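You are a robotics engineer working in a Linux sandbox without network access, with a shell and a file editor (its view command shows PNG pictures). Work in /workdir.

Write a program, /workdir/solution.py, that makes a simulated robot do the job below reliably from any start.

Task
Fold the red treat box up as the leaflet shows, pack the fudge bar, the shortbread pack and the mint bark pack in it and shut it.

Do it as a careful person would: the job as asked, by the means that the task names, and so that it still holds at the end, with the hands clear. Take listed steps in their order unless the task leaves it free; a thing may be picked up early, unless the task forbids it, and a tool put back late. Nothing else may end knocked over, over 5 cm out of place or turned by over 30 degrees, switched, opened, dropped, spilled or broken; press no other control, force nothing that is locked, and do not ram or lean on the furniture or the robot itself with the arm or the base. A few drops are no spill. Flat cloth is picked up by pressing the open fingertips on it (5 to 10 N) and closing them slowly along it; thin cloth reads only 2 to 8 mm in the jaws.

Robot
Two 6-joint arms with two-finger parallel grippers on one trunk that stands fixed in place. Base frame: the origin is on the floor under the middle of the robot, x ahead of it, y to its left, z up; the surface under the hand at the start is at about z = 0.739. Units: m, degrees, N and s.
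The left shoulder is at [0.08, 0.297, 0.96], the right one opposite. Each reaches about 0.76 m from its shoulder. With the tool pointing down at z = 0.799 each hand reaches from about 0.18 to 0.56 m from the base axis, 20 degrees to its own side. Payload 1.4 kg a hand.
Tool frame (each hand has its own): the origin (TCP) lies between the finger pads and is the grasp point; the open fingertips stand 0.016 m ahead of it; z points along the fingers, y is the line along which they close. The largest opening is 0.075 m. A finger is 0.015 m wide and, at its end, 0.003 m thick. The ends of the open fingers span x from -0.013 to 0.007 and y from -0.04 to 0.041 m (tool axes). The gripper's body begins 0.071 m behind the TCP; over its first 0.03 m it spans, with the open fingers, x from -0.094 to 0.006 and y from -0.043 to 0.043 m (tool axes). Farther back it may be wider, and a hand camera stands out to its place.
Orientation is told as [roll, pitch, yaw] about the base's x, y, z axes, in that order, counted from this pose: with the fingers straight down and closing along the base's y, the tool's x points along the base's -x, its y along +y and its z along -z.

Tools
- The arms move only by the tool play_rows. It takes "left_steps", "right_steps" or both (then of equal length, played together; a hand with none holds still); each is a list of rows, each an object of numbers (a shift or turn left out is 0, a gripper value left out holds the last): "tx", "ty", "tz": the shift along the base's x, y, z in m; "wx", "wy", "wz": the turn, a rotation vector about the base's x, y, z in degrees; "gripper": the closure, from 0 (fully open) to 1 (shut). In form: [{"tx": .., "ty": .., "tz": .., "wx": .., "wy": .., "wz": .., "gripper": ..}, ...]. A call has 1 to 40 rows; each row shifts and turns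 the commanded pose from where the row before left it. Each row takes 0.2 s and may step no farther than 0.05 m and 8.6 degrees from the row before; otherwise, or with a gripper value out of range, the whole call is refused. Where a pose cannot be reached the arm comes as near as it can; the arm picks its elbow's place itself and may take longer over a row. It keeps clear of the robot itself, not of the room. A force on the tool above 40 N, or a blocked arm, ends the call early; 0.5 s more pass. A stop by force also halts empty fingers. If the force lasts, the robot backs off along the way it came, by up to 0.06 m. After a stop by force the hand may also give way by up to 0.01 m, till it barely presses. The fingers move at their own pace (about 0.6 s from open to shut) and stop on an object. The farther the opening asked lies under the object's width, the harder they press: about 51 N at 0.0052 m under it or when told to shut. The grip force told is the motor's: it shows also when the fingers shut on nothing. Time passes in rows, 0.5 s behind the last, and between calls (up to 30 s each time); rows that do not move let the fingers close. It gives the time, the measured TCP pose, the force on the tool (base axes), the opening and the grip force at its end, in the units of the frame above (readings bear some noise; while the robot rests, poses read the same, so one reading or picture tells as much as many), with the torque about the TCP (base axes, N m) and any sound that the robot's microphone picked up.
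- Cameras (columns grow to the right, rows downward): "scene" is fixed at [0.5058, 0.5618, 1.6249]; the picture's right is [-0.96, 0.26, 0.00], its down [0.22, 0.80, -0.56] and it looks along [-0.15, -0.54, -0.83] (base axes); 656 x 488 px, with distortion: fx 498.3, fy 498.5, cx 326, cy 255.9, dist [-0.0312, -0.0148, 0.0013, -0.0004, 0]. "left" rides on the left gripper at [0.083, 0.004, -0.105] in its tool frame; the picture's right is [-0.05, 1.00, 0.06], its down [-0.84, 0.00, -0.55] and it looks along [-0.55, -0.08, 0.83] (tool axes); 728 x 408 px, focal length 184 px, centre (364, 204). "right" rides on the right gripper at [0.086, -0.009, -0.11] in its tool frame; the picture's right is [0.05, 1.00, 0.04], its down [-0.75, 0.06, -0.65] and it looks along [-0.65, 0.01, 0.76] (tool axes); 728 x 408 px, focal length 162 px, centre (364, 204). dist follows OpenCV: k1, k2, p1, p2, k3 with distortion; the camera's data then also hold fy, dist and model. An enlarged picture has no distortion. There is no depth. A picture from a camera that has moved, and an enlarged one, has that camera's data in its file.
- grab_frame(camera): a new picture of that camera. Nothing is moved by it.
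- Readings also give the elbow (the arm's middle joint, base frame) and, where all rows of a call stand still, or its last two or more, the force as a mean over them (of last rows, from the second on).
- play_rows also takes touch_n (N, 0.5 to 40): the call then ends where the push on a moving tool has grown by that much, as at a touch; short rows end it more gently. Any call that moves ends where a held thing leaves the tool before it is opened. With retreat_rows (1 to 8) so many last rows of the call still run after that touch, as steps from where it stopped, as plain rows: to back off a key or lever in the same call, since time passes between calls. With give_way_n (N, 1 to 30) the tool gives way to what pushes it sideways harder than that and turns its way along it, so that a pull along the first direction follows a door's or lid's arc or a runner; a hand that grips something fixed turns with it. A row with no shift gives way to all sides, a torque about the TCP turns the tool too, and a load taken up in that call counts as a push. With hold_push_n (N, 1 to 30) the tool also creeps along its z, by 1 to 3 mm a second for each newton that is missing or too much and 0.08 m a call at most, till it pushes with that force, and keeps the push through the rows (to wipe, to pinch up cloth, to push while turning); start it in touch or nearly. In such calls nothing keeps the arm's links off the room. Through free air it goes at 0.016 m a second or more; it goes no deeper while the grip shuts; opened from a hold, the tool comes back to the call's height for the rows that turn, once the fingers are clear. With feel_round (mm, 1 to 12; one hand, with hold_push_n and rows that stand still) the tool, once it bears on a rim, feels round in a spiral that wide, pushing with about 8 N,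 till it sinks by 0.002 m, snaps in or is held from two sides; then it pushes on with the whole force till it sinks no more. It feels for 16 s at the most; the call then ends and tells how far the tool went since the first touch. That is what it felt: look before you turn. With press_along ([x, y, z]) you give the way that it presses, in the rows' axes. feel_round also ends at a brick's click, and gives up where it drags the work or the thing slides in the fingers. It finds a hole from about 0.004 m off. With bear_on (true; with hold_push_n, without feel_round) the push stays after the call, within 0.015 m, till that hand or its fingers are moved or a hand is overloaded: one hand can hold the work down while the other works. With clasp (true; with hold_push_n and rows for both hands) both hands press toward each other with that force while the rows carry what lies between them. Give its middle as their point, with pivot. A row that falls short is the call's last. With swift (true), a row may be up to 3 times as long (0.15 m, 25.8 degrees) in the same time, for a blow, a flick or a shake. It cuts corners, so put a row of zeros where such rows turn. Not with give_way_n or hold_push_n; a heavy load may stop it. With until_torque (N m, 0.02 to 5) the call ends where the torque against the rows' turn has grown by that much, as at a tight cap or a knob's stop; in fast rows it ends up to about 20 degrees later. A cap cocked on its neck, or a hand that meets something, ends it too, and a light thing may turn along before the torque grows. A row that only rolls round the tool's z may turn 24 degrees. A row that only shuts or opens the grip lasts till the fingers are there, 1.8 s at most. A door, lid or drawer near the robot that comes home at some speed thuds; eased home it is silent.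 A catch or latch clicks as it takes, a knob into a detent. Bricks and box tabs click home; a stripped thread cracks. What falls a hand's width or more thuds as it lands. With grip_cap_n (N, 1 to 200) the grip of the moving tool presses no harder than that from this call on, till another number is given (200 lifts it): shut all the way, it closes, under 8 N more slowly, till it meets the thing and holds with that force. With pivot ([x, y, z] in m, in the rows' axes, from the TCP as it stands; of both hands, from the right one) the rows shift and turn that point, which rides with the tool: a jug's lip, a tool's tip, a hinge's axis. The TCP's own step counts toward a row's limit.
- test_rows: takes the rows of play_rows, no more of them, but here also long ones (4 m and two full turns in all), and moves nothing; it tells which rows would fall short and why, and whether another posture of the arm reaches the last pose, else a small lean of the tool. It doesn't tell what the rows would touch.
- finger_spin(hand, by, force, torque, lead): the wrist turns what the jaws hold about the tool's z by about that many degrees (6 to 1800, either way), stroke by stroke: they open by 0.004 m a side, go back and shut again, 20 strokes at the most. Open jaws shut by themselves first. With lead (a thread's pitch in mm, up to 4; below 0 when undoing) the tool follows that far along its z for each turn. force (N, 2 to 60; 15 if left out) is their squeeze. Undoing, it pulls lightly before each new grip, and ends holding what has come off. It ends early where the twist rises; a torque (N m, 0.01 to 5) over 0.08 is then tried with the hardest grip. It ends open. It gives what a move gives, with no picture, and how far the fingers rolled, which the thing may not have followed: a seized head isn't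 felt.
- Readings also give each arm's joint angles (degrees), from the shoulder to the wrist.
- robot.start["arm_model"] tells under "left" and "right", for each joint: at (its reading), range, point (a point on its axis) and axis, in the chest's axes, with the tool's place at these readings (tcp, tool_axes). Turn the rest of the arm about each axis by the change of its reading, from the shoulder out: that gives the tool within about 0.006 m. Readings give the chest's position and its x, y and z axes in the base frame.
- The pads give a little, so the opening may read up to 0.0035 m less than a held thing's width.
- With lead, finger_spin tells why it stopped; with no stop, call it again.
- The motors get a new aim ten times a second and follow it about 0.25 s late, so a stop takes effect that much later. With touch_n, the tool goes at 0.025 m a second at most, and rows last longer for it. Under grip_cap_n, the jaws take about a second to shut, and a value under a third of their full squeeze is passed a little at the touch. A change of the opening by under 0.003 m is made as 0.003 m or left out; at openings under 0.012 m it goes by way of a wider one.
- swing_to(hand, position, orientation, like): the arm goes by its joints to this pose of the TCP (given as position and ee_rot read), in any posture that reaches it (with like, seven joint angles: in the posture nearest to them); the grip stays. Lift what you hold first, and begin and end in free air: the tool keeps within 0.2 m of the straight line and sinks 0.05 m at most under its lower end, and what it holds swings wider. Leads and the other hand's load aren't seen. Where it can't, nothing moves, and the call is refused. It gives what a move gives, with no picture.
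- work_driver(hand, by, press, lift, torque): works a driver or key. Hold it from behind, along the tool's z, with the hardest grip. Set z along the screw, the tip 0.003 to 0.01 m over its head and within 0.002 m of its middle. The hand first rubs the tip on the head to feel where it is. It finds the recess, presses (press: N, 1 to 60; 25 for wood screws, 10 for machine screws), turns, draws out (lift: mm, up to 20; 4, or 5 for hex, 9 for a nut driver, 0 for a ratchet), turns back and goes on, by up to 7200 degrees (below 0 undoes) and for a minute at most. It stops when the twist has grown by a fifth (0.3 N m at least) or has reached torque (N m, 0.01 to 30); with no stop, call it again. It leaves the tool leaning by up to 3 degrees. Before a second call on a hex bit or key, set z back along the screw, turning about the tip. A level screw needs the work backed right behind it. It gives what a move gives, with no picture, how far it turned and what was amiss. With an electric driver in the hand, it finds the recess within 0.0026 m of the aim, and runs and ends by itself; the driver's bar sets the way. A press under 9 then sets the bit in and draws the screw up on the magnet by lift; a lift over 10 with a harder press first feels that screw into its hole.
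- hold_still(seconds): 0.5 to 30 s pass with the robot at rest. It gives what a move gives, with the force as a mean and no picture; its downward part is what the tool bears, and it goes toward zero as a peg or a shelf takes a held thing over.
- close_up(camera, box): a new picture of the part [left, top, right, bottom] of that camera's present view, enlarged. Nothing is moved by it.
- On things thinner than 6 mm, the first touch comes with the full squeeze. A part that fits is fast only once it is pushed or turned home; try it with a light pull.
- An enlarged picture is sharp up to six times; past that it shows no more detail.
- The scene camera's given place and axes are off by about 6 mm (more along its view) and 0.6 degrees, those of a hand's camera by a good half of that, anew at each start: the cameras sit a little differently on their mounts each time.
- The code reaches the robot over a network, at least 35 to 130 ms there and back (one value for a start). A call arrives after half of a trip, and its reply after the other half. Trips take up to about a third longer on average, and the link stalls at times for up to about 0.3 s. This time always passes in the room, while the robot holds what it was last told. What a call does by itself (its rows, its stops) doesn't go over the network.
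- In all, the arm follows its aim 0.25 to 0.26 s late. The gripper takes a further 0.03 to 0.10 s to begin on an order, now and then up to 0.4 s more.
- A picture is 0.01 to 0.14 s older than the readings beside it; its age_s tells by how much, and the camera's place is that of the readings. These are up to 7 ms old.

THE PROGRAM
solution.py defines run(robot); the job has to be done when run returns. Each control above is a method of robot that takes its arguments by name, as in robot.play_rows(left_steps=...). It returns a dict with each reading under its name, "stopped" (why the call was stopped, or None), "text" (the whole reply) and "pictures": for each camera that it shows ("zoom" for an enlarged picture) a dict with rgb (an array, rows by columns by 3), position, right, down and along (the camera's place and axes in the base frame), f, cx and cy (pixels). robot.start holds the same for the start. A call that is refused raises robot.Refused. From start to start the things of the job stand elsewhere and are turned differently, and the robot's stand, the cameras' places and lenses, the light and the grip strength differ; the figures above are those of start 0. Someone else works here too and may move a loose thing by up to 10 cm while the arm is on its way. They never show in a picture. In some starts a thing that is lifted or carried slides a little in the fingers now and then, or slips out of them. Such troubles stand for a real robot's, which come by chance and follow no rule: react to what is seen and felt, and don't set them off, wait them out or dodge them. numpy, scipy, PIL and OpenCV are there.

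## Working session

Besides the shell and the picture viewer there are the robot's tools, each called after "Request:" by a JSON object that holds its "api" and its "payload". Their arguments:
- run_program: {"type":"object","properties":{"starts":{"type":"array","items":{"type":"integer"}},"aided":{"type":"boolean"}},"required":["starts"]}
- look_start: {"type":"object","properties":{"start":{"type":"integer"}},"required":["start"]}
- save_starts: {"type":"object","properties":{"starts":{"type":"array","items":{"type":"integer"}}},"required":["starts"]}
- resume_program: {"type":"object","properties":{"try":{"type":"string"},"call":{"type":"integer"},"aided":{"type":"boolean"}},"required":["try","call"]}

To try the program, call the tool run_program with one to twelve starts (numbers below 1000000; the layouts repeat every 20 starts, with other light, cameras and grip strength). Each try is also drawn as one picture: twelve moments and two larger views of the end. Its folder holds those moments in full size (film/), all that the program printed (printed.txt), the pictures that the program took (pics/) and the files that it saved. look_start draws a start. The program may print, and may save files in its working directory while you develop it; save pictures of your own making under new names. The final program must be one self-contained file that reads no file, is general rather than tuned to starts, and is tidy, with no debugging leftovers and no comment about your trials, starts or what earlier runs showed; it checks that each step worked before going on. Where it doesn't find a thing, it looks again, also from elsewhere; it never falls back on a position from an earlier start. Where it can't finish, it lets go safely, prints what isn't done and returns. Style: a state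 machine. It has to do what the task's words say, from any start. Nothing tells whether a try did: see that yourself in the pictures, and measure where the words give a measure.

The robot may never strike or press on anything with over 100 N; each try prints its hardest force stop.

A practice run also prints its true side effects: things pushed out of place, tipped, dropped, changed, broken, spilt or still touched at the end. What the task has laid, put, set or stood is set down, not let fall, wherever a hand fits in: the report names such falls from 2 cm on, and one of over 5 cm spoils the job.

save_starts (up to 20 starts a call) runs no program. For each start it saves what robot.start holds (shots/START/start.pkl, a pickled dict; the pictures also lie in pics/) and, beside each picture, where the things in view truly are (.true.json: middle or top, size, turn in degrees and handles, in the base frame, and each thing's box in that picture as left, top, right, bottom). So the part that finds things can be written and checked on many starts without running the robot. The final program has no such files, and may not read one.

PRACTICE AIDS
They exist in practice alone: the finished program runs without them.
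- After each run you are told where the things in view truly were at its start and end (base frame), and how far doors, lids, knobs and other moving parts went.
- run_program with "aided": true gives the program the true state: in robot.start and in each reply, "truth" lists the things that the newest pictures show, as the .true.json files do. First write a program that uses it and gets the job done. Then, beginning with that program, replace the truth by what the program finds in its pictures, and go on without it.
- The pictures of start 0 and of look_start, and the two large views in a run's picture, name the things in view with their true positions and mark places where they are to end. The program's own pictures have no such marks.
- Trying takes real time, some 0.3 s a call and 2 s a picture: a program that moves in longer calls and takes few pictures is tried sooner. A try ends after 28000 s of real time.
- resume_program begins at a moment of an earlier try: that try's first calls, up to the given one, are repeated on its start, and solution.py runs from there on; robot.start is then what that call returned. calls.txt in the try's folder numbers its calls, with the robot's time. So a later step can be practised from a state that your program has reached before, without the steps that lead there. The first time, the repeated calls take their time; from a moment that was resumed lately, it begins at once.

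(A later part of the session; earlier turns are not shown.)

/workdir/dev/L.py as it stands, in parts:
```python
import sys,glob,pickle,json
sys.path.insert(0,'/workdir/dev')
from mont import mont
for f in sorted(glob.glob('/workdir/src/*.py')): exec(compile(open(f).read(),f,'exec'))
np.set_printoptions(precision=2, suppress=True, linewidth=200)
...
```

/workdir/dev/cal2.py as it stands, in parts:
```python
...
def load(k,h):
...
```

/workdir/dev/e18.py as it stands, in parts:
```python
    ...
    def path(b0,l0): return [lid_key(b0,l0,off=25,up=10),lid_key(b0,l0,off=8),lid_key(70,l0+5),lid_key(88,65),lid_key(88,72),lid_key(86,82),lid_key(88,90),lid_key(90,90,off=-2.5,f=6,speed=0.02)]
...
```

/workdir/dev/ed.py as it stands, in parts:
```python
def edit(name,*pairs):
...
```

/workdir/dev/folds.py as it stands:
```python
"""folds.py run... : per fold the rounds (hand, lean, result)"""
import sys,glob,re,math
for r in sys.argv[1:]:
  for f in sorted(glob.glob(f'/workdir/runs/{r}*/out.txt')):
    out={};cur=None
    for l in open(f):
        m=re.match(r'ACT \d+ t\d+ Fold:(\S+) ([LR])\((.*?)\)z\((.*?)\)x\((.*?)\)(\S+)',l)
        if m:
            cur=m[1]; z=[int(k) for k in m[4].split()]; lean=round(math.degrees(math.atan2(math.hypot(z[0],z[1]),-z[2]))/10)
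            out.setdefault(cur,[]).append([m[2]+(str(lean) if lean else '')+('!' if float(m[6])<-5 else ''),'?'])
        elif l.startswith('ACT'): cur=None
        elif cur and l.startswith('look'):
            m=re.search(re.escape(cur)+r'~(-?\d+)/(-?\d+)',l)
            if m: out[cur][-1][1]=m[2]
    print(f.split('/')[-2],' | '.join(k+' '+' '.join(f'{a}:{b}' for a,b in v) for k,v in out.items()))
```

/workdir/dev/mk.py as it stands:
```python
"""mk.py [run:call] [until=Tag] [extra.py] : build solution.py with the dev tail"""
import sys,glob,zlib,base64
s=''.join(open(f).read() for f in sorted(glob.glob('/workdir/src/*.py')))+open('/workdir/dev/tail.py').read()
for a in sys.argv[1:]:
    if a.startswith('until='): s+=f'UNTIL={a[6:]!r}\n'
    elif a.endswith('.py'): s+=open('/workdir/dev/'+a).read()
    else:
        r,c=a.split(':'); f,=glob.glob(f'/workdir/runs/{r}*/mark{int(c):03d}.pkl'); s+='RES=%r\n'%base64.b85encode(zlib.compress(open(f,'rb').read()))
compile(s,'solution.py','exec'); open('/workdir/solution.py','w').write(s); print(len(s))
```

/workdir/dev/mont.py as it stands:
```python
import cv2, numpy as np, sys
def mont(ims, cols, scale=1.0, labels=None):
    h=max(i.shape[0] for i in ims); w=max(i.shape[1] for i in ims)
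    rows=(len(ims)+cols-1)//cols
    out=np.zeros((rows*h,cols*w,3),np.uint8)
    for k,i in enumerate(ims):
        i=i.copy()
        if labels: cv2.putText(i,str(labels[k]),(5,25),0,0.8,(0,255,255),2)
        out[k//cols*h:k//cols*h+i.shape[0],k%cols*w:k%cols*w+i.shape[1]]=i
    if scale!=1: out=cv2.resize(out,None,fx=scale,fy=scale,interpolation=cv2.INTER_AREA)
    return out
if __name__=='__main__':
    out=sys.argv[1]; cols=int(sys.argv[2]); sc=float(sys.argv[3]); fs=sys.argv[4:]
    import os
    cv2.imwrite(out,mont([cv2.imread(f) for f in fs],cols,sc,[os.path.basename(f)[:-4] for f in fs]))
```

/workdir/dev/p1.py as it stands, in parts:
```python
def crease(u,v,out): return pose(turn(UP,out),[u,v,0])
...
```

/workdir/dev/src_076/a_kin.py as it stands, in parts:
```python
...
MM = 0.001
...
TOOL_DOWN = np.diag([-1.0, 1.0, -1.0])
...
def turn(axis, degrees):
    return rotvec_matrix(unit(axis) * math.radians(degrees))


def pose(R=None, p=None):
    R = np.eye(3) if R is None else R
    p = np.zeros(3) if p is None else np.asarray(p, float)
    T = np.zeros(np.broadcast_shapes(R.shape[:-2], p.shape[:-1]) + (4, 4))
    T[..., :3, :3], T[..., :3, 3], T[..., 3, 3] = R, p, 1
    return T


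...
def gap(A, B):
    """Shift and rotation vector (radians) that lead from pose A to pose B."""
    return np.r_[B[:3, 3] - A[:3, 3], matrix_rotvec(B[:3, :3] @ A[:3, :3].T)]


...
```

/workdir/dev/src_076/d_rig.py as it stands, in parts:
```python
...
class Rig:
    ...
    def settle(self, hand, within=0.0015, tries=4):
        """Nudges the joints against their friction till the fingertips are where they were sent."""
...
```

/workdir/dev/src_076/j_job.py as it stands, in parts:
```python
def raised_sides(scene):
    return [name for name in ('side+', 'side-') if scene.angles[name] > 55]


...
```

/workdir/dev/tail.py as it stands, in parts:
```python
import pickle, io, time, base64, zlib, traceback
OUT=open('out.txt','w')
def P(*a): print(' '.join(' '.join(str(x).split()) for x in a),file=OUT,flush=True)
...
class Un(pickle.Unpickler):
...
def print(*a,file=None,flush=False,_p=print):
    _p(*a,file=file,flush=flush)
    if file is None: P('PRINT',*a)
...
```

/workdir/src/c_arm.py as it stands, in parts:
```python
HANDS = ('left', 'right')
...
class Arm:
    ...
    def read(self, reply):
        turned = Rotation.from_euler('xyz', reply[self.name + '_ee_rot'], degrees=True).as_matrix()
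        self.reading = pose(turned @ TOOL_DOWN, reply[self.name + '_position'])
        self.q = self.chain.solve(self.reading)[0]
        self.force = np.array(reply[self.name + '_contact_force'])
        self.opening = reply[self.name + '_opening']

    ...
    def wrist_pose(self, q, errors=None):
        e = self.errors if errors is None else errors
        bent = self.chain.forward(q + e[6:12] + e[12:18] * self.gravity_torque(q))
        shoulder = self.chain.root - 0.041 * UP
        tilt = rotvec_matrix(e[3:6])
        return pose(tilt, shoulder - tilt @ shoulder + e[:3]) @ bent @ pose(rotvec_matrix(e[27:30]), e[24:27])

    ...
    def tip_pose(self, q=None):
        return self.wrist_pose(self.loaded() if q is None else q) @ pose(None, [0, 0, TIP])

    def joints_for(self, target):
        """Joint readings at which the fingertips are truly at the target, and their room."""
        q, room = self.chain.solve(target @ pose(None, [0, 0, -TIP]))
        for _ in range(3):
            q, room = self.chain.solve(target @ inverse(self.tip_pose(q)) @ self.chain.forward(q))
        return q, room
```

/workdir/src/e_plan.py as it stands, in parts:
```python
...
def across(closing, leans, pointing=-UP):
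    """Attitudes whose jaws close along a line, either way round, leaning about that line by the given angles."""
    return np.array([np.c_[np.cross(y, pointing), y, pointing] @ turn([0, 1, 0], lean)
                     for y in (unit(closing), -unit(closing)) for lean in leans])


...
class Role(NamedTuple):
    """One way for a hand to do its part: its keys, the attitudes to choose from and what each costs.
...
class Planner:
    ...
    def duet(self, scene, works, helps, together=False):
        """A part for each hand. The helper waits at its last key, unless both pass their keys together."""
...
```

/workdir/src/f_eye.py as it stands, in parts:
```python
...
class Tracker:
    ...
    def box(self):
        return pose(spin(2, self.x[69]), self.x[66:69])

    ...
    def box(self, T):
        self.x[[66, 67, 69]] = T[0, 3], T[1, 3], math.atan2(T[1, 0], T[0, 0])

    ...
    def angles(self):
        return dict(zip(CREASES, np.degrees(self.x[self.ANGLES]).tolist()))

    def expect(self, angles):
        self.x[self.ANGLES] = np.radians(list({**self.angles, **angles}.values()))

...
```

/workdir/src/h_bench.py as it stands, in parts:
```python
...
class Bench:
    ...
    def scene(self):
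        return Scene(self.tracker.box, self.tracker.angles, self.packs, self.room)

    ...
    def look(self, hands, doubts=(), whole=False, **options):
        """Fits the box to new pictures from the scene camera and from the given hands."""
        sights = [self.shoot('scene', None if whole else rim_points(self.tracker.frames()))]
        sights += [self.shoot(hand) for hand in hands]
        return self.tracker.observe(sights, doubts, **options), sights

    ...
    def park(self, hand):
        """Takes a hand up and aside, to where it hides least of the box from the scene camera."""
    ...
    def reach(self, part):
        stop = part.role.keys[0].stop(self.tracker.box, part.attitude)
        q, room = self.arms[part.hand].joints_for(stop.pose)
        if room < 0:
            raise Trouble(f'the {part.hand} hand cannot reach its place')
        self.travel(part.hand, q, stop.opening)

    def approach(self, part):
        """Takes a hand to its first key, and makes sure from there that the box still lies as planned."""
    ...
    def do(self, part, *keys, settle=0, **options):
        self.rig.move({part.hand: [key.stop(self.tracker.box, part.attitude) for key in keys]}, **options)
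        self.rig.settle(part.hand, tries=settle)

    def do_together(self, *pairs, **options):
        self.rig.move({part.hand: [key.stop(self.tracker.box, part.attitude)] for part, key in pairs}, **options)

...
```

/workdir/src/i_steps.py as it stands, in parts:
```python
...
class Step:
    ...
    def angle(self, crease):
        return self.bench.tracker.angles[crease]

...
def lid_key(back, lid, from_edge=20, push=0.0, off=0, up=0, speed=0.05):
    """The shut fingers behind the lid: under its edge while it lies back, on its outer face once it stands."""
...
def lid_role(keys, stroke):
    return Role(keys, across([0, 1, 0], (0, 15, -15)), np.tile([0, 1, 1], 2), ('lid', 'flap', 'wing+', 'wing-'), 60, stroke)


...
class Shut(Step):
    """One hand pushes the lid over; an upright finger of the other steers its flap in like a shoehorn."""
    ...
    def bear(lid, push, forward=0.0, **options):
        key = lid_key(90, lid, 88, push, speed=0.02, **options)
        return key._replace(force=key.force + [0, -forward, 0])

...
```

```bash
cd /workdir && cat dev/L.py | head -40; cat > dev/t3.py <<'E'
import sys,io
sys.path.insert(0,'/workdir/dev')
import glob
src=''.join(open(f).read() for f in sorted(glob.glob('/workdir/src/*.py')))+open('/workdir/dev/tail.py').read().replace("open('out.txt','w')","sys.stdout")
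exec(src); SPY=None
for r in ('075_start1','077_start19','077_start4','077_start7','077_start8'):
    ms=sorted(glob.glob(f'/workdir/runs/{r}/mark*.pkl'))
    for m in (ms[0],ms[-1]):
        d,left,n=Un(open(m,'rb')).load(); b=d['bench']; T=b.tracker; o=[]
        for h in HANDS:
            arm=b.arms[h]; q=arm.joints_for(pose(TOOL_DOWN,T.box[:3,3]))[0][None]
            J=np.zeros((3,len(T.x))); J[:,66:69]=-np.eye(3)
            for k,nudge in enumerate(np.eye(30)[:24]*1e-4,T.PART[h].start): J[:,k]=(arm.wrist_pose(q,arm.errors+nudge)-arm.wrist_pose(q))[0,:3,3]*1e4
            o+=[h[0],np.round(np.sqrt(np.diag(J@T.cov@J.T))*1000,1),np.round(arm.errors[18:21]*1000,1),np.round(np.sqrt(np.diag(T.cov)[T.PART[h]][18:21])*1000,1)]
        print(r,n,*o)
E
OMP_NUM_THREADS=1 python3 dev/t3.py | grep -v PRINT
```

```text
import sys,glob,pickle,json
sys.path.insert(0,'/workdir/dev')
from mont import mont
for f in sorted(glob.glob('/workdir/src/*.py')): exec(compile(open(f).read(),f,'exec'))
np.set_printoptions(precision=2, suppress=True, linewidth=200)
POSES=pickle.load(open('/workdir/dev/poses.pkl','rb'))
def true_box(k):
    c,a=POSES[k%20]; return pose(turn(UP,np.degrees(a)),c)
def overlay(sight,frames,scale=1):
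    im=np.ascontiguousarray(sight.rgb[...,::-1]).copy()
    px=np.stack(np.meshgrid(np.arange(im.shape[1]),np.arange(im.shape[0])),-1)
    m=cast(frames,sight.pose[:3,3],sight.rays(px)).astype(np.uint8)
    e=(m-cv2.erode(m,np.ones((3,3))))>0; e&=(px.sum(-1)%4<2)
    im[~sight.shows(px)]//=2; im[e]=(0,255,0); return im
def true_packs(k):
    N={}
    for f in glob.glob(f'/workdir/shots/{k}/pics/*.true.json'):
        for t in json.load(open(f))['things']:
            if t['name'] in('fudge bar','shortbread pack','mint bark pack'): N[t['name']]=t
    return N
def start_sights(k):
    s=pickle.load(open(f'/workdir/shots/{k}/start.pkl','rb')); arms={h:Arm(h,s) for h in HANDS}; T=Tracker(arms,0.74); S=[Sight(c,p,T) for c,p in s['pictures'].items()]; T.observe(S,lost=True); return T,S
075_start1 80 l [1.1 1.2 1.5] [-3.9 -2.9  4.9] [0.9 1.1 1.7] r [1.  1.1 1.8] [-6.2  6.1 -0.5] [0.8 1.1 1.5]
075_start1 263 l [0.7 0.7 1.2] [-4.2 -3.8  5.7] [0.7 1.  1.2] r [0.7 0.8 1.4] [-6.1  6.3  0.2] [0.7 1.  1.4]
077_start19 80 l [1.1 0.9 1.5] [-5.4  0.3  3.9] [0.8 1.  1.3] r [0.8 0.6 1.4] [ 0.3  4.1 -6.7] [0.7 1.  1.5]
077_start19 718 l [0.4 0.5 0.8] [-5.2  0.8  3.1] [0.3 0.8 0.7] r [0.3 0.4 0.7] [ 0.5  3.8 -6. ] [0.3 0.9 0.7]
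077_start4 80 l [1.5 1.  1.7] [-3.7  0.9  2.2] [0.8 1.  1.8] r [1.2 1.3 2.2] [ 4.5  0.4 -1.6] [0.8 1.2 1.7]
077_start4 80 l [1.5 1.  1.7] [-3.7  0.9  2.2] [0.8 1.  1.8] r [1.2 1.3 2.2] [ 4.5  0.4 -1.6] [0.8 1.2 1.7]
077_start7 81 l [1.1 1.1 2.3] [-2.   1.1  9.8] [0.9 1.2 2. ] r [1.  1.  1.7] [ 2.  -0.1 -5.2] [1.  1.1 1.8]
077_start7 182 l [1.  1.1 2.2] [-2.   1.1  9.9] [0.9 1.2 2. ] r [0.6 0.7 1.5] [ 1.9  0.4 -6.6] [0.8 1.  1.4]
077_start8 81 l [1.5 0.7 1.5] [-3.8 -0.   0.9] [0.6 1.  1.4] r [1.4 1.4 1.7] [-0.1  0.1  4.6] [0.9 1.1 1.7]
077_start8 690 l [0.3 0.4 0.6] [-3.6  0.7 -2.2] [0.2 0.8 0.6] r [0.6 0.8 0.9] [-0.4 -1.4  4.2] [0.5 0.9 0.9]
```

```bash
cd /workdir/dev && cat ed.py && cat > /tmp/e.py <<'E'
from ed import edit
edit('f','''    def tip_spread(self, hand, q):…        return ((jacobian @ self.cov) * jacobian).sum(axis=(1, 2))
''','''    def tip_jacobian(self, hand, q):
        """How the fingertips' place against the box depends on the state, for a stack of joint angles."""
        arm = self.arms[hand]
        jacobian = np.zeros((len(q), 3, len(self.x)))
        jacobian[..., 66:69] = -np.eye(3)
        for n, nudge in enumerate(np.eye(30)[:24] * 1e-4, self.PART[hand].start):
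            jacobian[..., n] = (arm.wrist_pose(q, arm.errors + nudge) - arm.wrist_pose(q))[:, :3, 3] * 1e4
        return jacobian

    def tip_spread(self, hand, q):
        jacobian = self.tip_jacobian(hand, q)
        return ((jacobian @ self.cov) * jacobian).sum(axis=(1, 2))

    def touch(self, hand):
        """Learns from fingertips that are pressed on the card: they are at the height that they were sent to."""
        arm = self.arms[hand]
        row, miss = self.tip_jacobian(hand, arm.q[None])[0, 2], arm.miss()[2] + MM
        if abs(miss) < 0.008:
            gain = self.cov @ row / (row @ self.cov @ row + (1.3 * MM) ** 2)
            self.x -= gain * miss
            self.cov = self.cov - np.outer(gain, row @ self.cov)
''')
edit('c','''    def joints_for(self, target):''','''    def miss(self):
        """How far the fingertips are from where they were sent."""
        return (self.tip_pose() - self.tip_pose(self.aim))[:3, 3]

    def joints_for(self, target):''')
edit('d','np.linalg.norm(gap(arm.tip_pose(), arm.tip_pose(arm.aim))[:3]) < within','np.linalg.norm(arm.miss()) < within')
edit('i','''    tries = 9

    def __init__(self, bench, title, name, crease''','''    tries = 18

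    def __init__(self, bench, title, name, crease''',
'''        self.near_misses = 0

    def done(self):
        return self.angle(self.name) > self.enough * (1 - 0.025 * self.near_misses)

    def plan(self, scene):
        roles = []
''','''        self.starts, self.attitudes = [], []

    def done(self):
        near_misses = sum(start > 0.75 * self.enough for start in self.starts)
        return self.angle(self.name) > self.enough * (1 - 0.025 * near_misses)

    def plan(self, scene):
        attitudes, cost, roles = across(self.crease[:3, 0], (0, -10, -20, -30)), np.tile([0.0, 1, 2, 4], 2), []
        for attitude, gain in zip(self.attitudes, np.diff(self.starts + [scene.angles[self.name]])):
            if gain < 2:
                cost += 2 * np.isclose(attitudes, attitude).all(axis=(1, 2))
''',
'''Role(keys, across(pinch.out, (0, -10, -20, -30)), np.tile([0, 0.5, 1.5, 4], 2) + abs(shift) / 50 + 1.5 * less,
                                  (self.name,''','''Role(keys, attitudes, cost + abs(shift) / 50 + 1.5 * less, (self.name,''',
'''        self.near_misses += pinch.start > 0.75 * self.enough
''','''        self.starts.append(pinch.start)
        self.attitudes.append(work.attitude)
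''',
'''pinch.key(press=pinch.PRESS))
            landed''','''pinch.key(press=pinch.PRESS))
            if self.tried == 1:
                bench.tracker.touch(work.hand)
            landed''',
'''    HALF_SHUT = 71
''','''    tries = 4
    HALF_SHUT = 71
''',
'def horn(v, height=55,','def horn(v, height=59,',
'''        over = [lid_key(back, lid, off=35, up=10), lid_key(back, lid, off=14)]
        over += [lid_key(*values, push=0.7) for values in ((back + 8…    def doubts(self):
        return [{'back': (33, 93)''','''        if lid < 28:
            path = (back, lid, 20), (back + 8, lid, 22), (65, lid + 3, 26), (85, lid + 8, 30), (90, lid + 18, 30), (90, 56, 24), (90, 64, 50)
        else:
            path = (back, lid, 135), (back + 8, lid, 135), (back / 2 + 49, lid, 135), (90, lid + 4, 135)
        over = [lid_key(*path[0], off=35, up=10), lid_key(*path[0], off=14)]
        over += [lid_key(*values, push=0.55 + values[2] / 150) for values in (*path[1:], (90, self.HALF_SHUT, 88))]
        stop = [self.horn(-135, 60, lean=45), self.horn(-98, 34, lean=45)]
        sweep = [self.horn(-135, 62, lean=20, speed=0.06), self.horn(-125, lean=4, speed=0.06),
                 self.horn(-100, push=tuck / 2, lean=4), self.horn(-78, push=tuck), self.horn(-78, 53, tuck)]
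        pusher = lid_role(over + [self.bear(self.HALF_SHUT, 1)] * 4 + [self.bear(90, 8)], over)
        horn = Role(stop[:1] + stop[1:] * (len(over) - 1) + sweep, across([0, 1, 0], (0, -15)),
                    np.tile([0, 1], 2), ('flap', 'lid'), 80, (stop, sweep))
        return self.bench.planner.duet(scene, [pusher], [horn], together=True)

    def act(self, work, horn):
        bench, over, (stop, sweep) = self.bench, work.role.stroke, horn.role.stroke
        bench.approach(horn)
        bench.do(horn, stop[1], settle=1)
        bench.reach(work)
        self.tried += 1
        bench.do(work, *over[1:], settle=2)
        bench.do(horn, stop[0], sweep[0])
        if any(self.tuck(work, horn, sweep) for _ in range(3)):
            bench.do(work, self.bear(86, 4.5, 1.2), rest=2)
            bench.do_together((work, self.bear(89, 5)), (horn, self.horn(-88, 64)), rest=2)
            bench.do(horn, self.horn(-110, 100))
            bench.tracker.expect(self.outcome)
            bench.park(horn.hand)
            bench.do(work, self.bear(90, 14, 3, off=-2.5), rest=2)
            bench.do(work, self.bear(90, 0), self.bear(90, 0, up=50))
        else:
            bench.do(work, lid_key(90, 45, 88), lid_key(50, 38, 40, off=14))
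            bench.tracker.expect({'back': 50, 'lid': 38})
        bench.park(work.hand)

    def tuck(self, work, horn, sweep):
        """Sweeps the flap's edge over the front wall; it is in if the lid then yields to a light push."""
        bench = self.bench
        bench.do(horn, sweep[1], settle=2)
        bench.tracker.expect({'back': 90, 'lid': self.HALF_SHUT})
        bench.look([horn.hand])
        for push, forward, key in ((1, 0.5, sweep[2]), (1.5, 1.2, sweep[3])):
            bench.do_together((work, self.bear(self.HALF_SHUT, push, forward)), (horn, key), rest=2)
            bench.rig.settle(horn.hand, tries=3)
        bench.do(horn, sweep[4], rest=1)
        for lid, push in ((75, 2.5), (80, 3 + self.tried / 2)):
            bench.do(work, self.bear(lid, push, 1.2), rest=2)
        if bench.arms[work.hand].miss()[2] < 0.006:
            return True
        bench.do(work, self.bear(self.HALF_SHUT - 2, 1), settle=2)
        bench.do(horn, self.horn(-82, 62), sweep[0])
        return False

    def doubts(self):
        return [{'back': (33, 93)''')
edit('j','(0, 22, -22), 56, 46)','(0, 22, -22), 57, 51)',
'''            if raised_sides(self.bench.scene) and not self.placed:
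                self.placed = True
                return self.rearrange
''','''            if self.newly_movable():
                return self.rearrange
''',
'''        return self.rearrange if sum(part.merit for part in self.parts) < -18 and not step.remedies else self.act
''','''        awkward = sum(part.merit for part in self.parts) < -18
        return self.rearrange if awkward and (self.newly_movable() or not step.remedies) else self.act
''',
'''        step.remedies += 1
''','''        step.remedies += 1
        self.placed = bool(raised_sides(self.bench.scene))
''',
'''    def survey(self):
        self.bench.survey()''','''    def newly_movable(self):
        return raised_sides(self.bench.scene) and not self.placed

    def survey(self):
        self.bench.survey()''')
E
PYTHONPATH=. python3 /tmp/e.py && cd .. && python3 dev/mk.py 077_start8:690
```

```text
def edit(name,*pairs):
    import glob
    p,=glob.glob(f'/workdir/src/{name}*.py') if '/' not in name else [name]; s=open(p).read()
    for a,b in zip(pairs[::2],pairs[1::2]):
        if '…' in a:
            h,t=a.split('…'); assert s.count(h)==1,(s.count(h),h); i=s.index(h); j=s.index(t,i+len(h))+len(t); s=s[:i]+b+s[j:]
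        else:
            assert s.count(a)==1,(s.count(a),a); s=s.replace(a,b)
    open(p,'w').write(s)
186936
```

```bash
cd /workdir/dev && cat > /tmp/e.py <<'E'
from ed import edit
edit('i','''    turned = turn([1, 0, 0], np.interp(back + lid, [20, 70, 110, 160], [-42, -34, -20, -15]))
    if back + lid < 80:''','''    low = from_edge > 100
    turned = turn([1, 0, 0], np.interp(back + lid, [20, 70, 110, 160], [-42, -34 - 22 * low, -20, -15]))
    if back + lid < 80 and not low:''')
E
PYTHONPATH=. python3 /tmp/e.py && cd .. && python3 dev/mk.py 077_start8:690
```

```text
186985
```

Request:
{"api": "resume_program", "payload": {"try": "077_start8", "call": 690, "aided": true}}

```text
start 8: the program ran to its end; ended at 1363 s after 42 calls; force stops 0; side effects: none; picture: runs/078_start8/film.png
truly, at the start (base frame, m): red treat box middle [0.336, 0.338, 0.749], turned 1.0 degrees; fudge bar middle [0.088, 0.683, 0.758], turned -60.0 degrees; red treat box inside top [0.336, 0.34, 0.751], turned 1.0 degrees; shortbread pack middle [0.704, -0.086, 0.758], turned 37.0 degrees; mint bark pack middle [0.372, 0.757, 0.758], turned 93.0 degrees; red treat box left lid wing middle [0.233, 0.568, 0.749], turned to 0.0 degrees (shut 90.0, open 0.0); red treat box lid flap middle [0.333, 0.672, 0.749], turned to 0.0 degrees (shut 90.0, open 0.0); red treat box lid middle [0.334, 0.566, 0.749], turned to 0.0 degrees (shut 90.0, open 0.0); red treat box left back ear middle [0.224, 0.453, 0.749], turned to 0.0 degrees (shut 90.0, open 0.0); red treat box inner wall middle [0.338, 0.167, 0.749], turned to 0.0 degrees (shut 90.0, open 0.0); red treat box wall top middle [0.337, 0.194, 0.749], turned to -0.0 degrees (shut 90.0, open 0.0); red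 treat box back wall middle [0.335, 0.455, 0.749], turned to -0.0 degrees (shut 90.0, open 0.0); red treat box left front ear middle [0.226, 0.22, 0.749], turned to -0.0 degrees (shut 90.0, open 0.0); red treat box front wall middle [0.337, 0.222, 0.749], turned to -0.0 degrees (shut 90.0, open 0.0); red treat box right lid wing middle [0.435, 0.57, 0.749], turned to 0.0 degrees (shut 90.0, open 0.0); red treat box left side middle [0.225, 0.337, 0.749], turned to 0.0 degrees (shut 90.0, open 0.0)
truly, at the end (base frame, m): red treat box middle [0.431, 0.036, 0.749], turned 5.0 degrees; red treat box inside top [0.431, 0.038, 0.751], turned 5.0 degrees
truly, parts that move: red treat box left lid wing turns from 90 (shut) to 0 (open) degrees: 0 at the start, 0 to 164.5 on the way, 89 at the end; red treat box lid flap turns from 90 (shut) to 0 (open) degrees: 0 at the start, 0 to 98.9 on the way, 84.9 at the end; red treat box lid turns from 90 (shut) to 0 (open) degrees: 0 at the start, -1.5 to 94.6 on the way, 94.6 at the end; red treat box left back ear turns from 90 (shut) to 0 (open) degrees: 0 at the start, -50.3 to 166.5 on the way, 89.4 at the end; red treat box inner wall turns from 90 (shut) to 0 (open) degrees: 0 at the start, 0 to 107.6 on the way, 89.7 at the end; red treat box wall top turns from 90 (shut) to 0 (open) degrees: -0 at the start, -0 to 97.7 on the way, 89.6 at the end; red treat box back wall turns from 90 (shut) to 0 (open) degrees: -0 at the start, -0.6 to 90.4 on the way, 87.5 at the end; red treat box left front ear turns from 90 (shut) to 0 (open) degrees: -0 at the start, -49.9 to 161.5 on the way, 89.6 at the end
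```

```bash
cd /workdir && cut -c1-150 runs/078_start8/out.txt
```

```text
MARK 690 Shut:_
ACT 690 t1288 Shut:_ L(0 6 53)z(26 0 -97)x(-97 0 -26)-9 R(0 -78 53)z(0 0 -100)x(-100 0 0)-0
look 696 sr 0.94 (421 72 5) 0s
do 698 R(1 -96 35) e(1 2 1) F(-5 -1 0) B(423 73 5) top=90 inner=90 front=89 fe-=90 fe+=90 side-=89 side+=89 be-=86 be+=85 back=37 lid=9 flap=48 wing-=
do 704 L(-1 13 80) e(-1 1 -1) F(-6 4 -1) back=90 lid=70
do 705 R(3 -128 66) e(3 7 4) F(-8 -3 0)
do 708 R(-1 -126 59) e(-1 -1 0) F(4 2 1)
look 710 sr 0.90 (422 72 5) 0s
do 711 L(-2 14 80) e(-2 2 -1) F(-3 3 3) R(-1 -104 56) e(-1 -4 -3) F(-11 -9 -1) flap=62
do 715 L(-3 15 80) e(-3 3 -1) F(-5 4 2) R(-2 -84 52) e(-2 -6 -7) F(11 2 -1) B(422 78 5) back=87 lid=74 flap=80
do 719 R(-3 -76 52) e(-3 2 -1) F(-1 -3 2) flap=91
do 720 L(-2 14 79) e(-2 4 4) F(1 2 10)
do 721 L(-3 11 72) e(-3 3 4) F(-1 3 8) lid=78 flap=99
do 722 L(-2 11 58) e(-2 4 -1) F(0 2 7) lid=88 flap=95
do 723 L(-1 7 55) e(-1 1 1) F(-1 0 8) R(-1 -80 49) e(-1 8 -15) F(8 7 -5) B(423 75 5)
do 724 R(3 -101 71) e(3 9 -29) F(2 4 -12) B(428 49 5) tilt7 lid=92 flap=88
do 727 L(-2 -4 49) e(-2 -10 -2) F(0 0 15) B(431 36 5) be-=89 be+=89 lid=95 flap=85
do 728 L(-1 9 99) e(-1 3 -5) F(-1 -1 -5)
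look 732 sl 0.46 0.95 (430 35 5) back~90/88? lid~90/95? flap~88/85?* 2s
END 732 t1362 top=90 inner=90 front=89 fe-=90 fe+=90 side-=90 side+=90 be-=89 be+=89 back=88 lid=95 flap=85 wing-=89 wing+=93
```

```bash
cd /workdir/dev && cat > /tmp/e.py <<'E'
from ed import edit
edit('i','''            bench.do(work, self.bear(86, 4.5, 1.2), rest=2)
            bench.do_together((work, self.bear(89, 5)), (horn, self.horn(-88, 64)), rest=2)
            bench.do(horn, self.horn(-110, 100))
''','''            bench.do(horn, self.horn(-82, 70), rest=2)
            bench.do_together((work, self.bear(88, 4.5, 1)), (horn, self.horn(-110, 100)))
''','self.horn(-78, 53, tuck)','self.horn(-79, 55, tuck)',
'((75, 2.5), (80, 3 + self.tried / 2))','((75, 2.5), (79, 3.2), (82, 3.2 + self.tried / 2))')
E
PYTHONPATH=. python3 /tmp/e.py && cat > x1.py <<'E'
# first Shut try is given up after a real sweep, to practise the second one
_tuck=Shut.tuck
def fake(self,work,horn,sweep):
    if self.tried>1: return _tuck(self,work,horn,sweep)
    b=self.bench
    if not hasattr(self,'f'):
        self.f=1; b.do(work,self.bear(78,2.5),rest=2); b.do(work,self.bear(69,1),rest=2)
    return False
Shut.tuck=fake
E
cd .. && python3 dev/mk.py 077_start8:690 x1.py
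```

```text
187291
```

Request:
{"api": "resume_program", "payload": {"try": "077_start8", "call": 690, "aided": true}}

```text
start 8: the program ran to its end; ended at 1450 s after 104 calls; force stops 0; side effects: treat box lid is still touched; picture: runs/079_start8/film.png
truly, at the start (base frame, m): red treat box middle [0.336, 0.338, 0.749], turned 1.0 degrees; fudge bar middle [0.088, 0.683, 0.758], turned -60.0 degrees; red treat box inside top [0.336, 0.34, 0.751], turned 1.0 degrees; shortbread pack middle [0.704, -0.086, 0.758], turned 37.0 degrees; mint bark pack middle [0.372, 0.757, 0.758], turned 93.0 degrees; red treat box left lid wing middle [0.233, 0.568, 0.749], turned to 0.0 degrees (shut 90.0, open 0.0); red treat box lid flap middle [0.333, 0.672, 0.749], turned to 0.0 degrees (shut 90.0, open 0.0); red treat box lid middle [0.334, 0.566, 0.749], turned to 0.0 degrees (shut 90.0, open 0.0); red treat box left back ear middle [0.224, 0.453, 0.749], turned to 0.0 degrees (shut 90.0, open 0.0); red treat box inner wall middle [0.338, 0.167, 0.749], turned to 0.0 degrees (shut 90.0, open 0.0); red treat box wall top middle [0.337, 0.194, 0.749], turned to -0.0 degrees (shut 90.0, open 0.0); red treat box back wall middle [0.335, 0.455, 0.749], turned to -0.0 degrees (shut 90.0, open 0.0); red treat box left front ear middle [0.226, 0.22, 0.749], turned to -0.0 degrees (shut 90.0, open 0.0); red treat box front wall middle [0.337, 0.222, 0.749], turned to -0.0 degrees (shut 90.0, open 0.0); red treat box right lid wing middle [0.435, 0.57, 0.749], turned to 0.0 degrees (shut 90.0, open 0.0); red treat box left side middle [0.225, 0.337, 0.749], turned to 0.0 degrees (shut 90.0, open 0.0)
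truly, at the end (base frame, m): red treat box middle [0.417, 0.108, 0.749], turned -1.0 degrees; red treat box lid middle [0.417, 0.12, 0.824], turned to 75.1 degrees (shut 90.0, open 0.0); red treat box lid flap middle [0.415, 0.02, 0.841], turned to 48.1 degrees (shut 90.0, open 0.0); red treat box wall top middle [0.415, 0.02, 0.798], turned to 89.5 degrees (shut 90.0, open 0.0); red treat box left lid wing middle [0.335, 0.112, 0.807], turned to 90.0 degrees (shut 90.0, open 0.0); red treat box inner wall middle [0.415, 0.024, 0.774], turned to 89.6 degrees (shut 90.0, open 0.0); red treat box front wall middle [0.415, 0.016, 0.774], turned to 89.4 degrees (shut 90.0, open 0.0); red treat box left side middle [0.33, 0.109, 0.774], turned to 89.3 degrees (shut 90.0, open 0.0); red treat box back wall middle [0.418, 0.201, 0.774], turned to 87.2 degrees (shut 90.0, open 0.0); red treat box left front ear middle [0.358, 0.021, 0.774], turned to 89.6 degrees (shut 90.0, open 0.0); treat box leaflet middle [0.678, 0.41, 0.88], turned -66.0 degrees
truly, parts that move: red treat box left lid wing turns from 90 (shut) to 0 (open) degrees: 0 at the start, 0 to 90 on the way, 90 at the end; red treat box lid flap turns from 90 (shut) to 0 (open) degrees: 0 at the start, 0 to 85.5 on the way, 48.1 at the end; red treat box lid turns from 90 (shut) to 0 (open) degrees: 0 at the start, 0 to 80.9 on the way, 75.1 at the end; red treat box left back ear turns from 90 (shut) to 0 (open) degrees: 0 at the start, 0 to 90 on the way, 89.5 at the end; red treat box inner wall turns from 90 (shut) to 0 (open) degrees: 0 at the start, 0 to 89.6 on the way, 89.6 at the end; red treat box wall top turns from 90 (shut) to 0 (open) degrees: -0 at the start, -0 to 89.6 on the way, 89.5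 at the end; red treat box back wall turns from 90 (shut) to 0 (open) degrees: -0 at the start, -0 to 90.5 on the way, 87.2 at the end; red treat box left front ear turns from 90 (shut) to 0 (open) degrees: -0 at the start, -0 to 89.6 on the way, 89.6 at the end
Setback in act: the left hand cannot reach [0.413, 0.23, 0.917].
```

```bash
cd /workdir && cut -c1-150 runs/079_start8/out.txt
```

```text
MARK 690 Shut:_
ACT 690 t1288 Shut:_ L(0 6 53)z(0 0 -100)x(-100 0 0)-8 R(0 -79 55)z(26 0 -97)x(-97 0 -26)-1
look 696 sr 0.89 (421 72 5) 0s
do 698 R(3 -97 34) e(3 1 0) F(3 -1 -2) B(423 73 5) top=90 inner=90 front=89 fe-=90 side-=89 side+=89 be-=86 be+=85 back=37 lid=9 wing-=90 flap=48 wing
do 704 L(-1 13 80) e(-1 0 -1) F(9 -4 1) back=90 lid=69
do 705 R(2 -130 64) e(2 5 2) F(-6 -1 0)
do 706 L(-2 10 67) e(-2 1 -4) F(0 1 5) lid=77
do 707 L(-1 14 78) e(-1 1 -6) F(-1 0 -4) lid=70
do 708 L(1 147 166) e(1 1 -4) F(-1 -1 -4) back=50 lid=42
look 714 sl 0.94 (421 72 5) back~54/50? lid~36/42 flap~50/48 1s
ACT 714 t1339 Shut:_ L(0 6 53)z(-26 0 -97)x(-97 0 26)-6 R(0 -79 55)z(26 0 -97)x(-97 0 -26)-1
look 718 sr 0.89 (421 72 5) back~54/50 lid~36/42 be+~93/86* 0s
do 720 R(2 -100 34) e(2 -2 0) F(-3 -2 0)
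do 725 L(0 13 80) e(0 0 -1) F(5 -1 0) B(424 69 4) be-=90 be+=90 back=90 lid=69
do 726 R(0 -128 64) e(0 7 2) F(-6 -3 0)
do 729 R(0 -125 59) e(0 0 0) F(-8 -3 0)
look 731 sr 0.77 0.78 0.79 0.00 (422 67 5) 1s
do 732 L(0 15 83) e(0 3 2) F(-6 6 0) R(-1 -104 56) e(-1 -4 -3) F(-8 -8 -1) flap=63
do 736 L(-1 14 83) e(-1 1 2) F(-4 5 2) R(-4 -84 53) e(-4 -6 -6) F(9 1 -2) B(423 75 3) flap=80
do 740 R(-5 -80 53) e(-5 -1 -2) F(5 -1 4) flap=84
do 741 L(-1 13 83) e(-1 3 8) F(1 4 8)
do 742 L(-1 13 81) e(-1 4 12) F(6 2 11)
do 743 L(-1 12 81) e(-1 5 16) F(0 5 13)
do 746 L(0 15 82) e(0 2 -1) F(11 -2 0) back=86 lid=74 flap=82
do 747 R(-4 -140 57) e(-4 -5 -5) F(7 3 -1) flap=48
do 750 R(-4 -128 57) e(-4 -3 -2) F(7 4 -1)
look 752 sr 0.78 0.77 0.78 0.00 (421 73 4) 1s
do 753 L(0 13 80) e(0 1 -1) F(0 0 4) R(0 -102 59) e(0 -2 0) F(-8 -9 -1) B(422 77 2) flap=54
do 757 L(-3 13 80) e(-3 1 0) F(-1 1 4) R(-3 -81 52) e(-3 -3 -7) F(7 2 -2) B(420 85 1) lid=77 flap=74
do 761 R(-4 -80 52) e(-4 -1 -3) F(1 -1 1)
do 762 L(-3 13 80) e(-3 3 5) F(-1 4 7)
do 763 L(-3 13 80) e(-3 5 11) F(-3 6 8)
do 764 L(-3 13 79) e(-3 5 14) F(1 5 12)
do 767 L(0 15 82) e(0 2 -1) F(6 -2 -1) B(419 87 1)
do 768 R(-2 -138 57) e(-2 -3 -5) F(6 3 -2) flap=48
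do 771 R(4 -124 63) e(4 1 4) F(-5 -4 -1)
look 773 sr 0.84 (418 85 2) wing-~95/90 0s
do 774 L(1 8 77) e(1 -4 -4) F(9 -5 0) R(-1 -100 58) e(-1 0 -1) F(-6 -8 1) B(418 91 0) lid=79 flap=55
do 776 L(-1 9 77) e(-1 -3 -3) F(9 -2 2) R(-3 -80 52) e(-3 -2 -7) F(8 3 -1) B(417 98 -1) flap=77
do 780 R(-3 -77 52) e(-3 2 -3) F(0 -2 3) B(417 100 -1) flap=79
do 781 L(0 8 78) e(0 -2 3) F(0 3 6)
do 782 L(0 8 78) e(0 -1 8) F(0 4 9)
do 783 L(0 7 73) e(0 -1 8) F(2 2 10) flap=76
do 786 L(0 14 84) e(0 0 1) F(-5 1 0) B(417 107 -1) flap=73
do 787 R(-3 -141 56) e(-3 -6 -6) F(6 5 -2) flap=48
do 787 L(-1 14 84) e(-1 1 1) F(-6 1 1)
PRINT Setback in act: the left hand cannot reach [0.413, 0.23, 0.917].
CRASH s; D=[n for d in doubts for n in d] File "solution.py", line 1140, in observe fits.append(self.fit(sights, doubts, search, 0.005 if search else 
```

```bash
cd /workdir && grep CRASH runs/079_start8/out.txt | cut -c150-
```

```text
(no output)
```

```bash
cd /workdir && sed -n 70,147p src/b_box.py; cat src/g_room.py
```

```text
        planes, bare = [(0, 0, 1, HALF_CARD * MM), (0, 0, -1, HALF_CARD * MM)], [False, False]
        for i, j in zip(corners, np.roll(corners, -1)):
            a, b = outline[i], outline[j]
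            tangent = unit(b - a)
            normal = np.array([tangent[1], -tangent[0]])
            planes.append((*normal, 0, normal @ a * MM))
            outward = normal * np.sign(a)
            bare.append(outward[0] > 0.5 if name[-1] in '+-' else name in ('flap', 'inner') and outward[1] > 0.9)
            count = int(np.linalg.norm(b - a) / spacing) if (j - i) % len(outline) == 1 else 0
            rim += [(index, *(a + (b - a) * (n + 0.5) / count) * MM, 0, *tangent, 0) for n in range(count)]
        slabs[name] = np.array(planes), np.array(bare)
    rim = np.array(rim)
    return slabs, rim[:, 0].astype(int), rim[:, 1:4], rim[:, 4:]


SLABS, RIM_PANEL, RIM_POINT, RIM_TANGENT = build_surfaces()
RIM_MOVED_BY = np.array([[crease in lineage(name) for crease in CREASES] for name in PANELS])[RIM_PANEL]


def moved_by(creases):
    """Which of the outline's points move with any of the creases."""
    return RIM_MOVED_BY[:, [CREASES.index(name) for name in creases]].any(axis=1)


def panel_frames(box, angles):
    return box @ np.array(list(panel_poses(angles).values()))


def rim_points(frames):
    return (frames[RIM_PANEL, :3, :3] @ RIM_POINT[..., None])[..., 0] + frames[RIM_PANEL, :3, 3]


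def cast(frames, origin, rays):
    """For rays from one point: 1 where they meet red card first, 0 where a bare edge or nothing."""
    flat = rays.reshape(-1, 3).T.astype(np.float32)
    nearness, red = np.zeros((2, flat.shape[1]), np.float32)
    for T, (planes, bare) in zip(frames, SLABS.values()):
        normals = planes[:, :3] @ T[:3, :3].T
        depth = planes[:, 3] - normals @ (origin - T[:3, 3])
        crossings = (normals / depth[:, None]).astype(np.float32) @ flat
        entry = crossings[depth < 0].min(axis=0)
        hit = entry > np.maximum(crossings[depth > 0].max(axis=0), nearness)
        nearness[hit] = entry[hit]
        red[hit] = (crossings[(depth < 0) & bare].min(axis=0, initial=np.inf) > entry)[hit]
    return red.reshape(rays.shape[:-1])


class View:
    """A picture with its camera; the pose has x right, y down and z along the view."""

    def __init__(self, picture):
        axes = np.array([picture['right'], picture['down'], picture['along']]).T
        self.told = pose(Rotation.from_matrix(axes).as_matrix(), picture['position'])
        self.pose = self.told.copy()
        self.focal = np.array([picture['f'], picture.get('fy', picture['f'])])
        self.centre = np.array([picture['cx'], picture['cy']]) - 0.5
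        self.rgb = picture['rgb']
        self.size = np.array(self.rgb.shape[1::-1])
        if 'dist' in picture:
            matrix = np.r_[np.c_[np.diag(self.focal), self.centre], [[0, 0, 1]]]
            self.rgb = cv2.undistort(self.rgb, matrix, np.array(picture['dist'], float))

    def project(self, points):
        local = (np.asarray(points, float) - self.pose[:3, 3]) @ self.pose[:3, :3]
        return local[..., :2] / np.maximum(local[..., 2:], 1e-5) * self.focal + self.centre

    def rays(self, pixels):
        flat = (pixels - self.centre) / self.focal
        return unit(flat @ self.pose[:3, :2].T + self.pose[:3, 2])

    def inside(self, pixels, margin=2):
        return ((pixels >= margin) & (pixels <= self.size - 1 - margin)).all(axis=-1)


def sample(image, pixels):
    grid = np.clip(pixels, -1e4, 1e4).astype(np.float32).reshape(len(pixels), -1, 2)
    values = cv2.remap(image, grid, None, cv2.INTER_LINEAR, borderMode=cv2.BORDER_REPLICATE)
    return values.reshape(pixels.shape[:-1] + image.shape[2:])


PACK_HUES = {'mint bark pack': (135, 50), 'shortbread pack': (50, 19), 'fudge bar': (4, 26)}


class Room:
    """The table's outline and the height of what stands on it, on a grid in the base frame."""
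    CELL = 0.01
    CORNER = np.array([-0.1, -1.0])
    SHAPE = 115, 210, 42

    def __init__(self, level, heights, edges=(), bare=False):
        self.level, self.heights, self.edges, self.bare = level, heights, np.reshape(edges, (-1, 3)), bare
        solid = np.arange(self.SHAPE[2]) * self.CELL < np.broadcast_to(heights, self.SHAPE[:2])[..., None]
        solid[-1, :, 0] = True
        self.distance = (ndimage.distance_transform_edt(~solid).astype(np.float32) - 0.5) * self.CELL

    def clearance(self, spheres):
        centres, radii = spheres
        cells = (centres - np.r_[self.CORNER, self.level]).reshape(-1, 3).T / self.CELL
        distance = ndimage.map_coordinates(self.distance, cells, order=1, mode='nearest')
        return (distance.reshape(centres.shape[:-1]) - radii).min(axis=-1)

    def without(self, pack):
        """The room less what a pack and its shadow were taken for."""
        near = block_clearance(self.cells(pack[2, 3])[..., None, :], 0, [Block(pack, PACK_HALF)]) < 0.04
        return Room(self.level, self.heights * ~near, self.edges, self.bare) if np.any(self.heights * near) else self

    def inset(self, points):
        """How far points lie within the table's edges."""
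        return (self.edges[:, 2] - points[..., :2] @ self.edges[:, :2].T).min(axis=-1, initial=1.0)

    @classmethod
    def cells(cls, level):
        flat = np.moveaxis(np.indices(cls.SHAPE[:2]), 0, -1) * cls.CELL + cls.CORNER
        return np.dstack([flat, np.full(cls.SHAPE[:2], level)])


def best_run(values):
    """Start and end of the stretch with the greatest sum."""
    sums = np.r_[0, np.cumsum(values)]
    end = (sums - np.minimum.accumulate(sums)).argmax()
    return sums[:end + 1].argmin(), end


def table_edges(evidence):
    """The near, right and left edge of the rectangle that holds most of what looks like the table."""
    best, edges = -np.inf, None
    deep, wide = np.arange(-30, 130) * Room.CELL, np.arange(-130, 130) * Room.CELL
    for angle in range(-45, 46):
        ahead, left = np.array([cos(angle), sin(angle)]), np.array([-sin(angle), cos(angle)])
        cells = (deep[:, None, None] * ahead + wide[:, None] * left - Room.CORNER) / Room.CELL
        turned = sample(np.pad(evidence, 1, constant_values=-0.1), cells[..., ::-1] + 1)
        first, last = 105, 155
        for _ in range(3):
            near, far = best_run(turned[:, first:last].sum(axis=1))
            first, last = best_run(turned[near:far].sum(axis=0))
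        score = turned[near:far, first:last].sum() + np.maximum(turned[far:, first:last], 0).sum()
        if score > best:
            best, edges = score, [(*-ahead, -deep[near]), (*-left, -wide[first]), (*left, wide[last - 1])]
    return np.array(edges)


def leaflet_slope(feet, places, blank):
    """A cap on heights: the one wide thing is the leaflet, which leans back from the side that faces the blank."""
    labels, _ = ndimage.label(feet)
    caps = np.ones(feet.shape)
    for label in np.flatnonzero(np.bincount(labels.ravel())[1:] > 400) + 1:
        wide = (labels == label) & (np.linalg.norm(places - blank, axis=-1) < 0.6)
        if wide.any():
            depths = places[wide] @ np.array([(cos(angle), sin(angle)) for angle in range(-70, 71, 2)]).T
            depths -= depths.min(axis=0)
            caps[wide] = 0.02 + 1.7 * depths[:, (depths < 0.025).sum(axis=0).argmax()]
    return caps


def map_room(sights, scene):
    """What never looks like the table from any side stands on it, and reaches up till the table shows behind it."""
    level = scene.box[2, 3] - HALF_CARD * MM
    ground = Room.cells(level)
    origin = ground.mean(axis=(0, 1)) + 20 * UP
    ours = cast(panel_frames(scene.box, scene.angles), origin, ground - origin) > 0
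    ours |= scene.pack_clearance((ground[..., None, :], 0)) < 0.012
    ours = ndimage.binary_dilation(ours, iterations=2)
    voxels = ground[:, :, None] + np.arange(0, 0.27, 0.02)[:, None] * UP
    shown, plain = np.zeros((2,) + voxels.shape[:3], np.float32)
    for sight in sights:
        off, bright = tint(cv2.GaussianBlur(sight.rgb.astype(np.float32), (0, 0), 1), sight.table)
        like_table = ((off < 0.13 - 0.1 * np.clip(bright, -1, 0)) & (bright < 0.5)).astype(np.float32)
        pixels = sight.project(voxels)
        steep = unit(sight.pose[:3, 3] - voxels)[..., 2] > 0.4
        shown += sight.shows(pixels) & steep
        plain += sight.shows(pixels) & steep & (sample(cv2.medianBlur(like_table, 5), pixels) > 0.9)
    evidence = np.where(ours | (shown[..., 0] == 0), -0.01, 2 * plain[..., 0] / np.maximum(shown[..., 0], 1) - 1.1)
    evidence[(ground[..., 0] < 0.14) & (np.abs(ground[..., 1]) < 0.5)] = -0.05
    edges = table_edges(evidence.astype(np.float32))
    inset = edges[:, 2] - ground[..., :2] @ edges[:, :2].T
    solid = plain <= 0.2 * shown
    feet = ndimage.binary_opening(solid[..., 0] & (shown[..., 0] > 0) & ~ours & (inset.min(axis=-1) > 0.02), np.ones((3, 3)))
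    heights = feet * (np.cumprod(solid, axis=-1).sum(axis=-1) + 1) * 0.02
    heights = np.minimum(heights, leaflet_slope(feet, ground[..., :2], scene.box[:2, 3]))
    heights[(inset[..., 0] > 0) & (inset.min(axis=-1) < -0.03)] = 0.05
    map_room.debug = evidence, feet  # DEV
    return Room(level, heights, edges, (ours | ~solid[..., 0]) & (inset.min(axis=-1) > 0))


def pack_templates(cell):
    """For each turn of a pack: how its wrapper's colour and its label's brightness are laid out."""
    turns, templates = np.arange(0, 180, 5), []
    grid = plane_grid(np.zeros(3), int(0.076 / cell), cell) / MM
    for angle in turns:
        along, aside = np.moveaxis(np.abs(grid @ turn(UP, angle)), -1, 0)[:2]
        label, core, top, near, far = (np.clip((np.minimum(a - along, b - aside)) * MM / cell + 0.5, 0, 1)
                                       for a, b in ((33, 11), (37, 13), (50, 20), (54, 24), (66, 36)))
        label, rim, round_about = (area / area.sum() for area in (label, top - core, far - near))
        templates.append(np.dstack([rim - 0.6 * label - 0.4 * round_about, 0.5 * (label - round_about)]).astype(np.float32))
    return turns, templates


def find_pack(name, sights, middle, reach, cell=0.003):
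    """The pose of a pack that stands on a level near the middle, and how well it matches (up to about 1)."""
    turns, templates = pack_templates(cell)
    cells, border = int(reach / cell), len(templates[0]) // 2
    grid = plane_grid(middle + 2 * PACK_HALF * UP, cells + border, cell)
    features, weights = np.zeros(grid.shape[:2] + (2,)), np.full(grid.shape[:2], 0.01)
    for sight in sights:
        pixels, way = sight.project(grid), sight.pose[:3, 3] - grid
        detail = np.minimum(sight.focal[0] * MM * way[..., 2] / (way * way).sum(axis=-1), 0.7)
        weight = sight.shows(pixels) * (detail * unit(way)[..., 2]) ** 2
        colours = sample(sight.rgb, pixels) / sight.table.astype(np.float32) + np.float32(0.04)
        hue, saturation, _ = cv2.split(cv2.cvtColor(colours, cv2.COLOR_RGB2HSV))
        off = np.abs((hue - PACK_HUES[name][0] + 180) % 360 - 180) / PACK_HUES[name][1]
        wrapper = np.clip(4 - 3.2 * off, 0, 1) * np.clip(saturation / 0.3 - 0.4, 0, 1)
        features += weight[..., None] * np.dstack([wrapper, np.log(np.clip(colours.min(axis=-1), 0.7, 2.0))])
        weights += weight
    features = (features / weights[..., None]).astype(np.float32)
    colour, label = (np.array([cv2.matchTemplate(features[..., n], template[..., n], cv2.TM_CCORR) for template in templates])
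                     for n in (0, 1))
    scores = colour + np.minimum(label, colour)
    n, row, column = np.unravel_index(scores.argmax(), scores.shape)
    before, peak, after = scores[[n - 1, n, (n + 1) % len(turns)], row, column]
    angle = turns[n] + 2.5 * (after - before) / max(2 * peak - before - after, 1e-6)
    return pose(turn(UP, angle), grid[row + border, column + border] - PACK_HALF * UP), float(peak)
```

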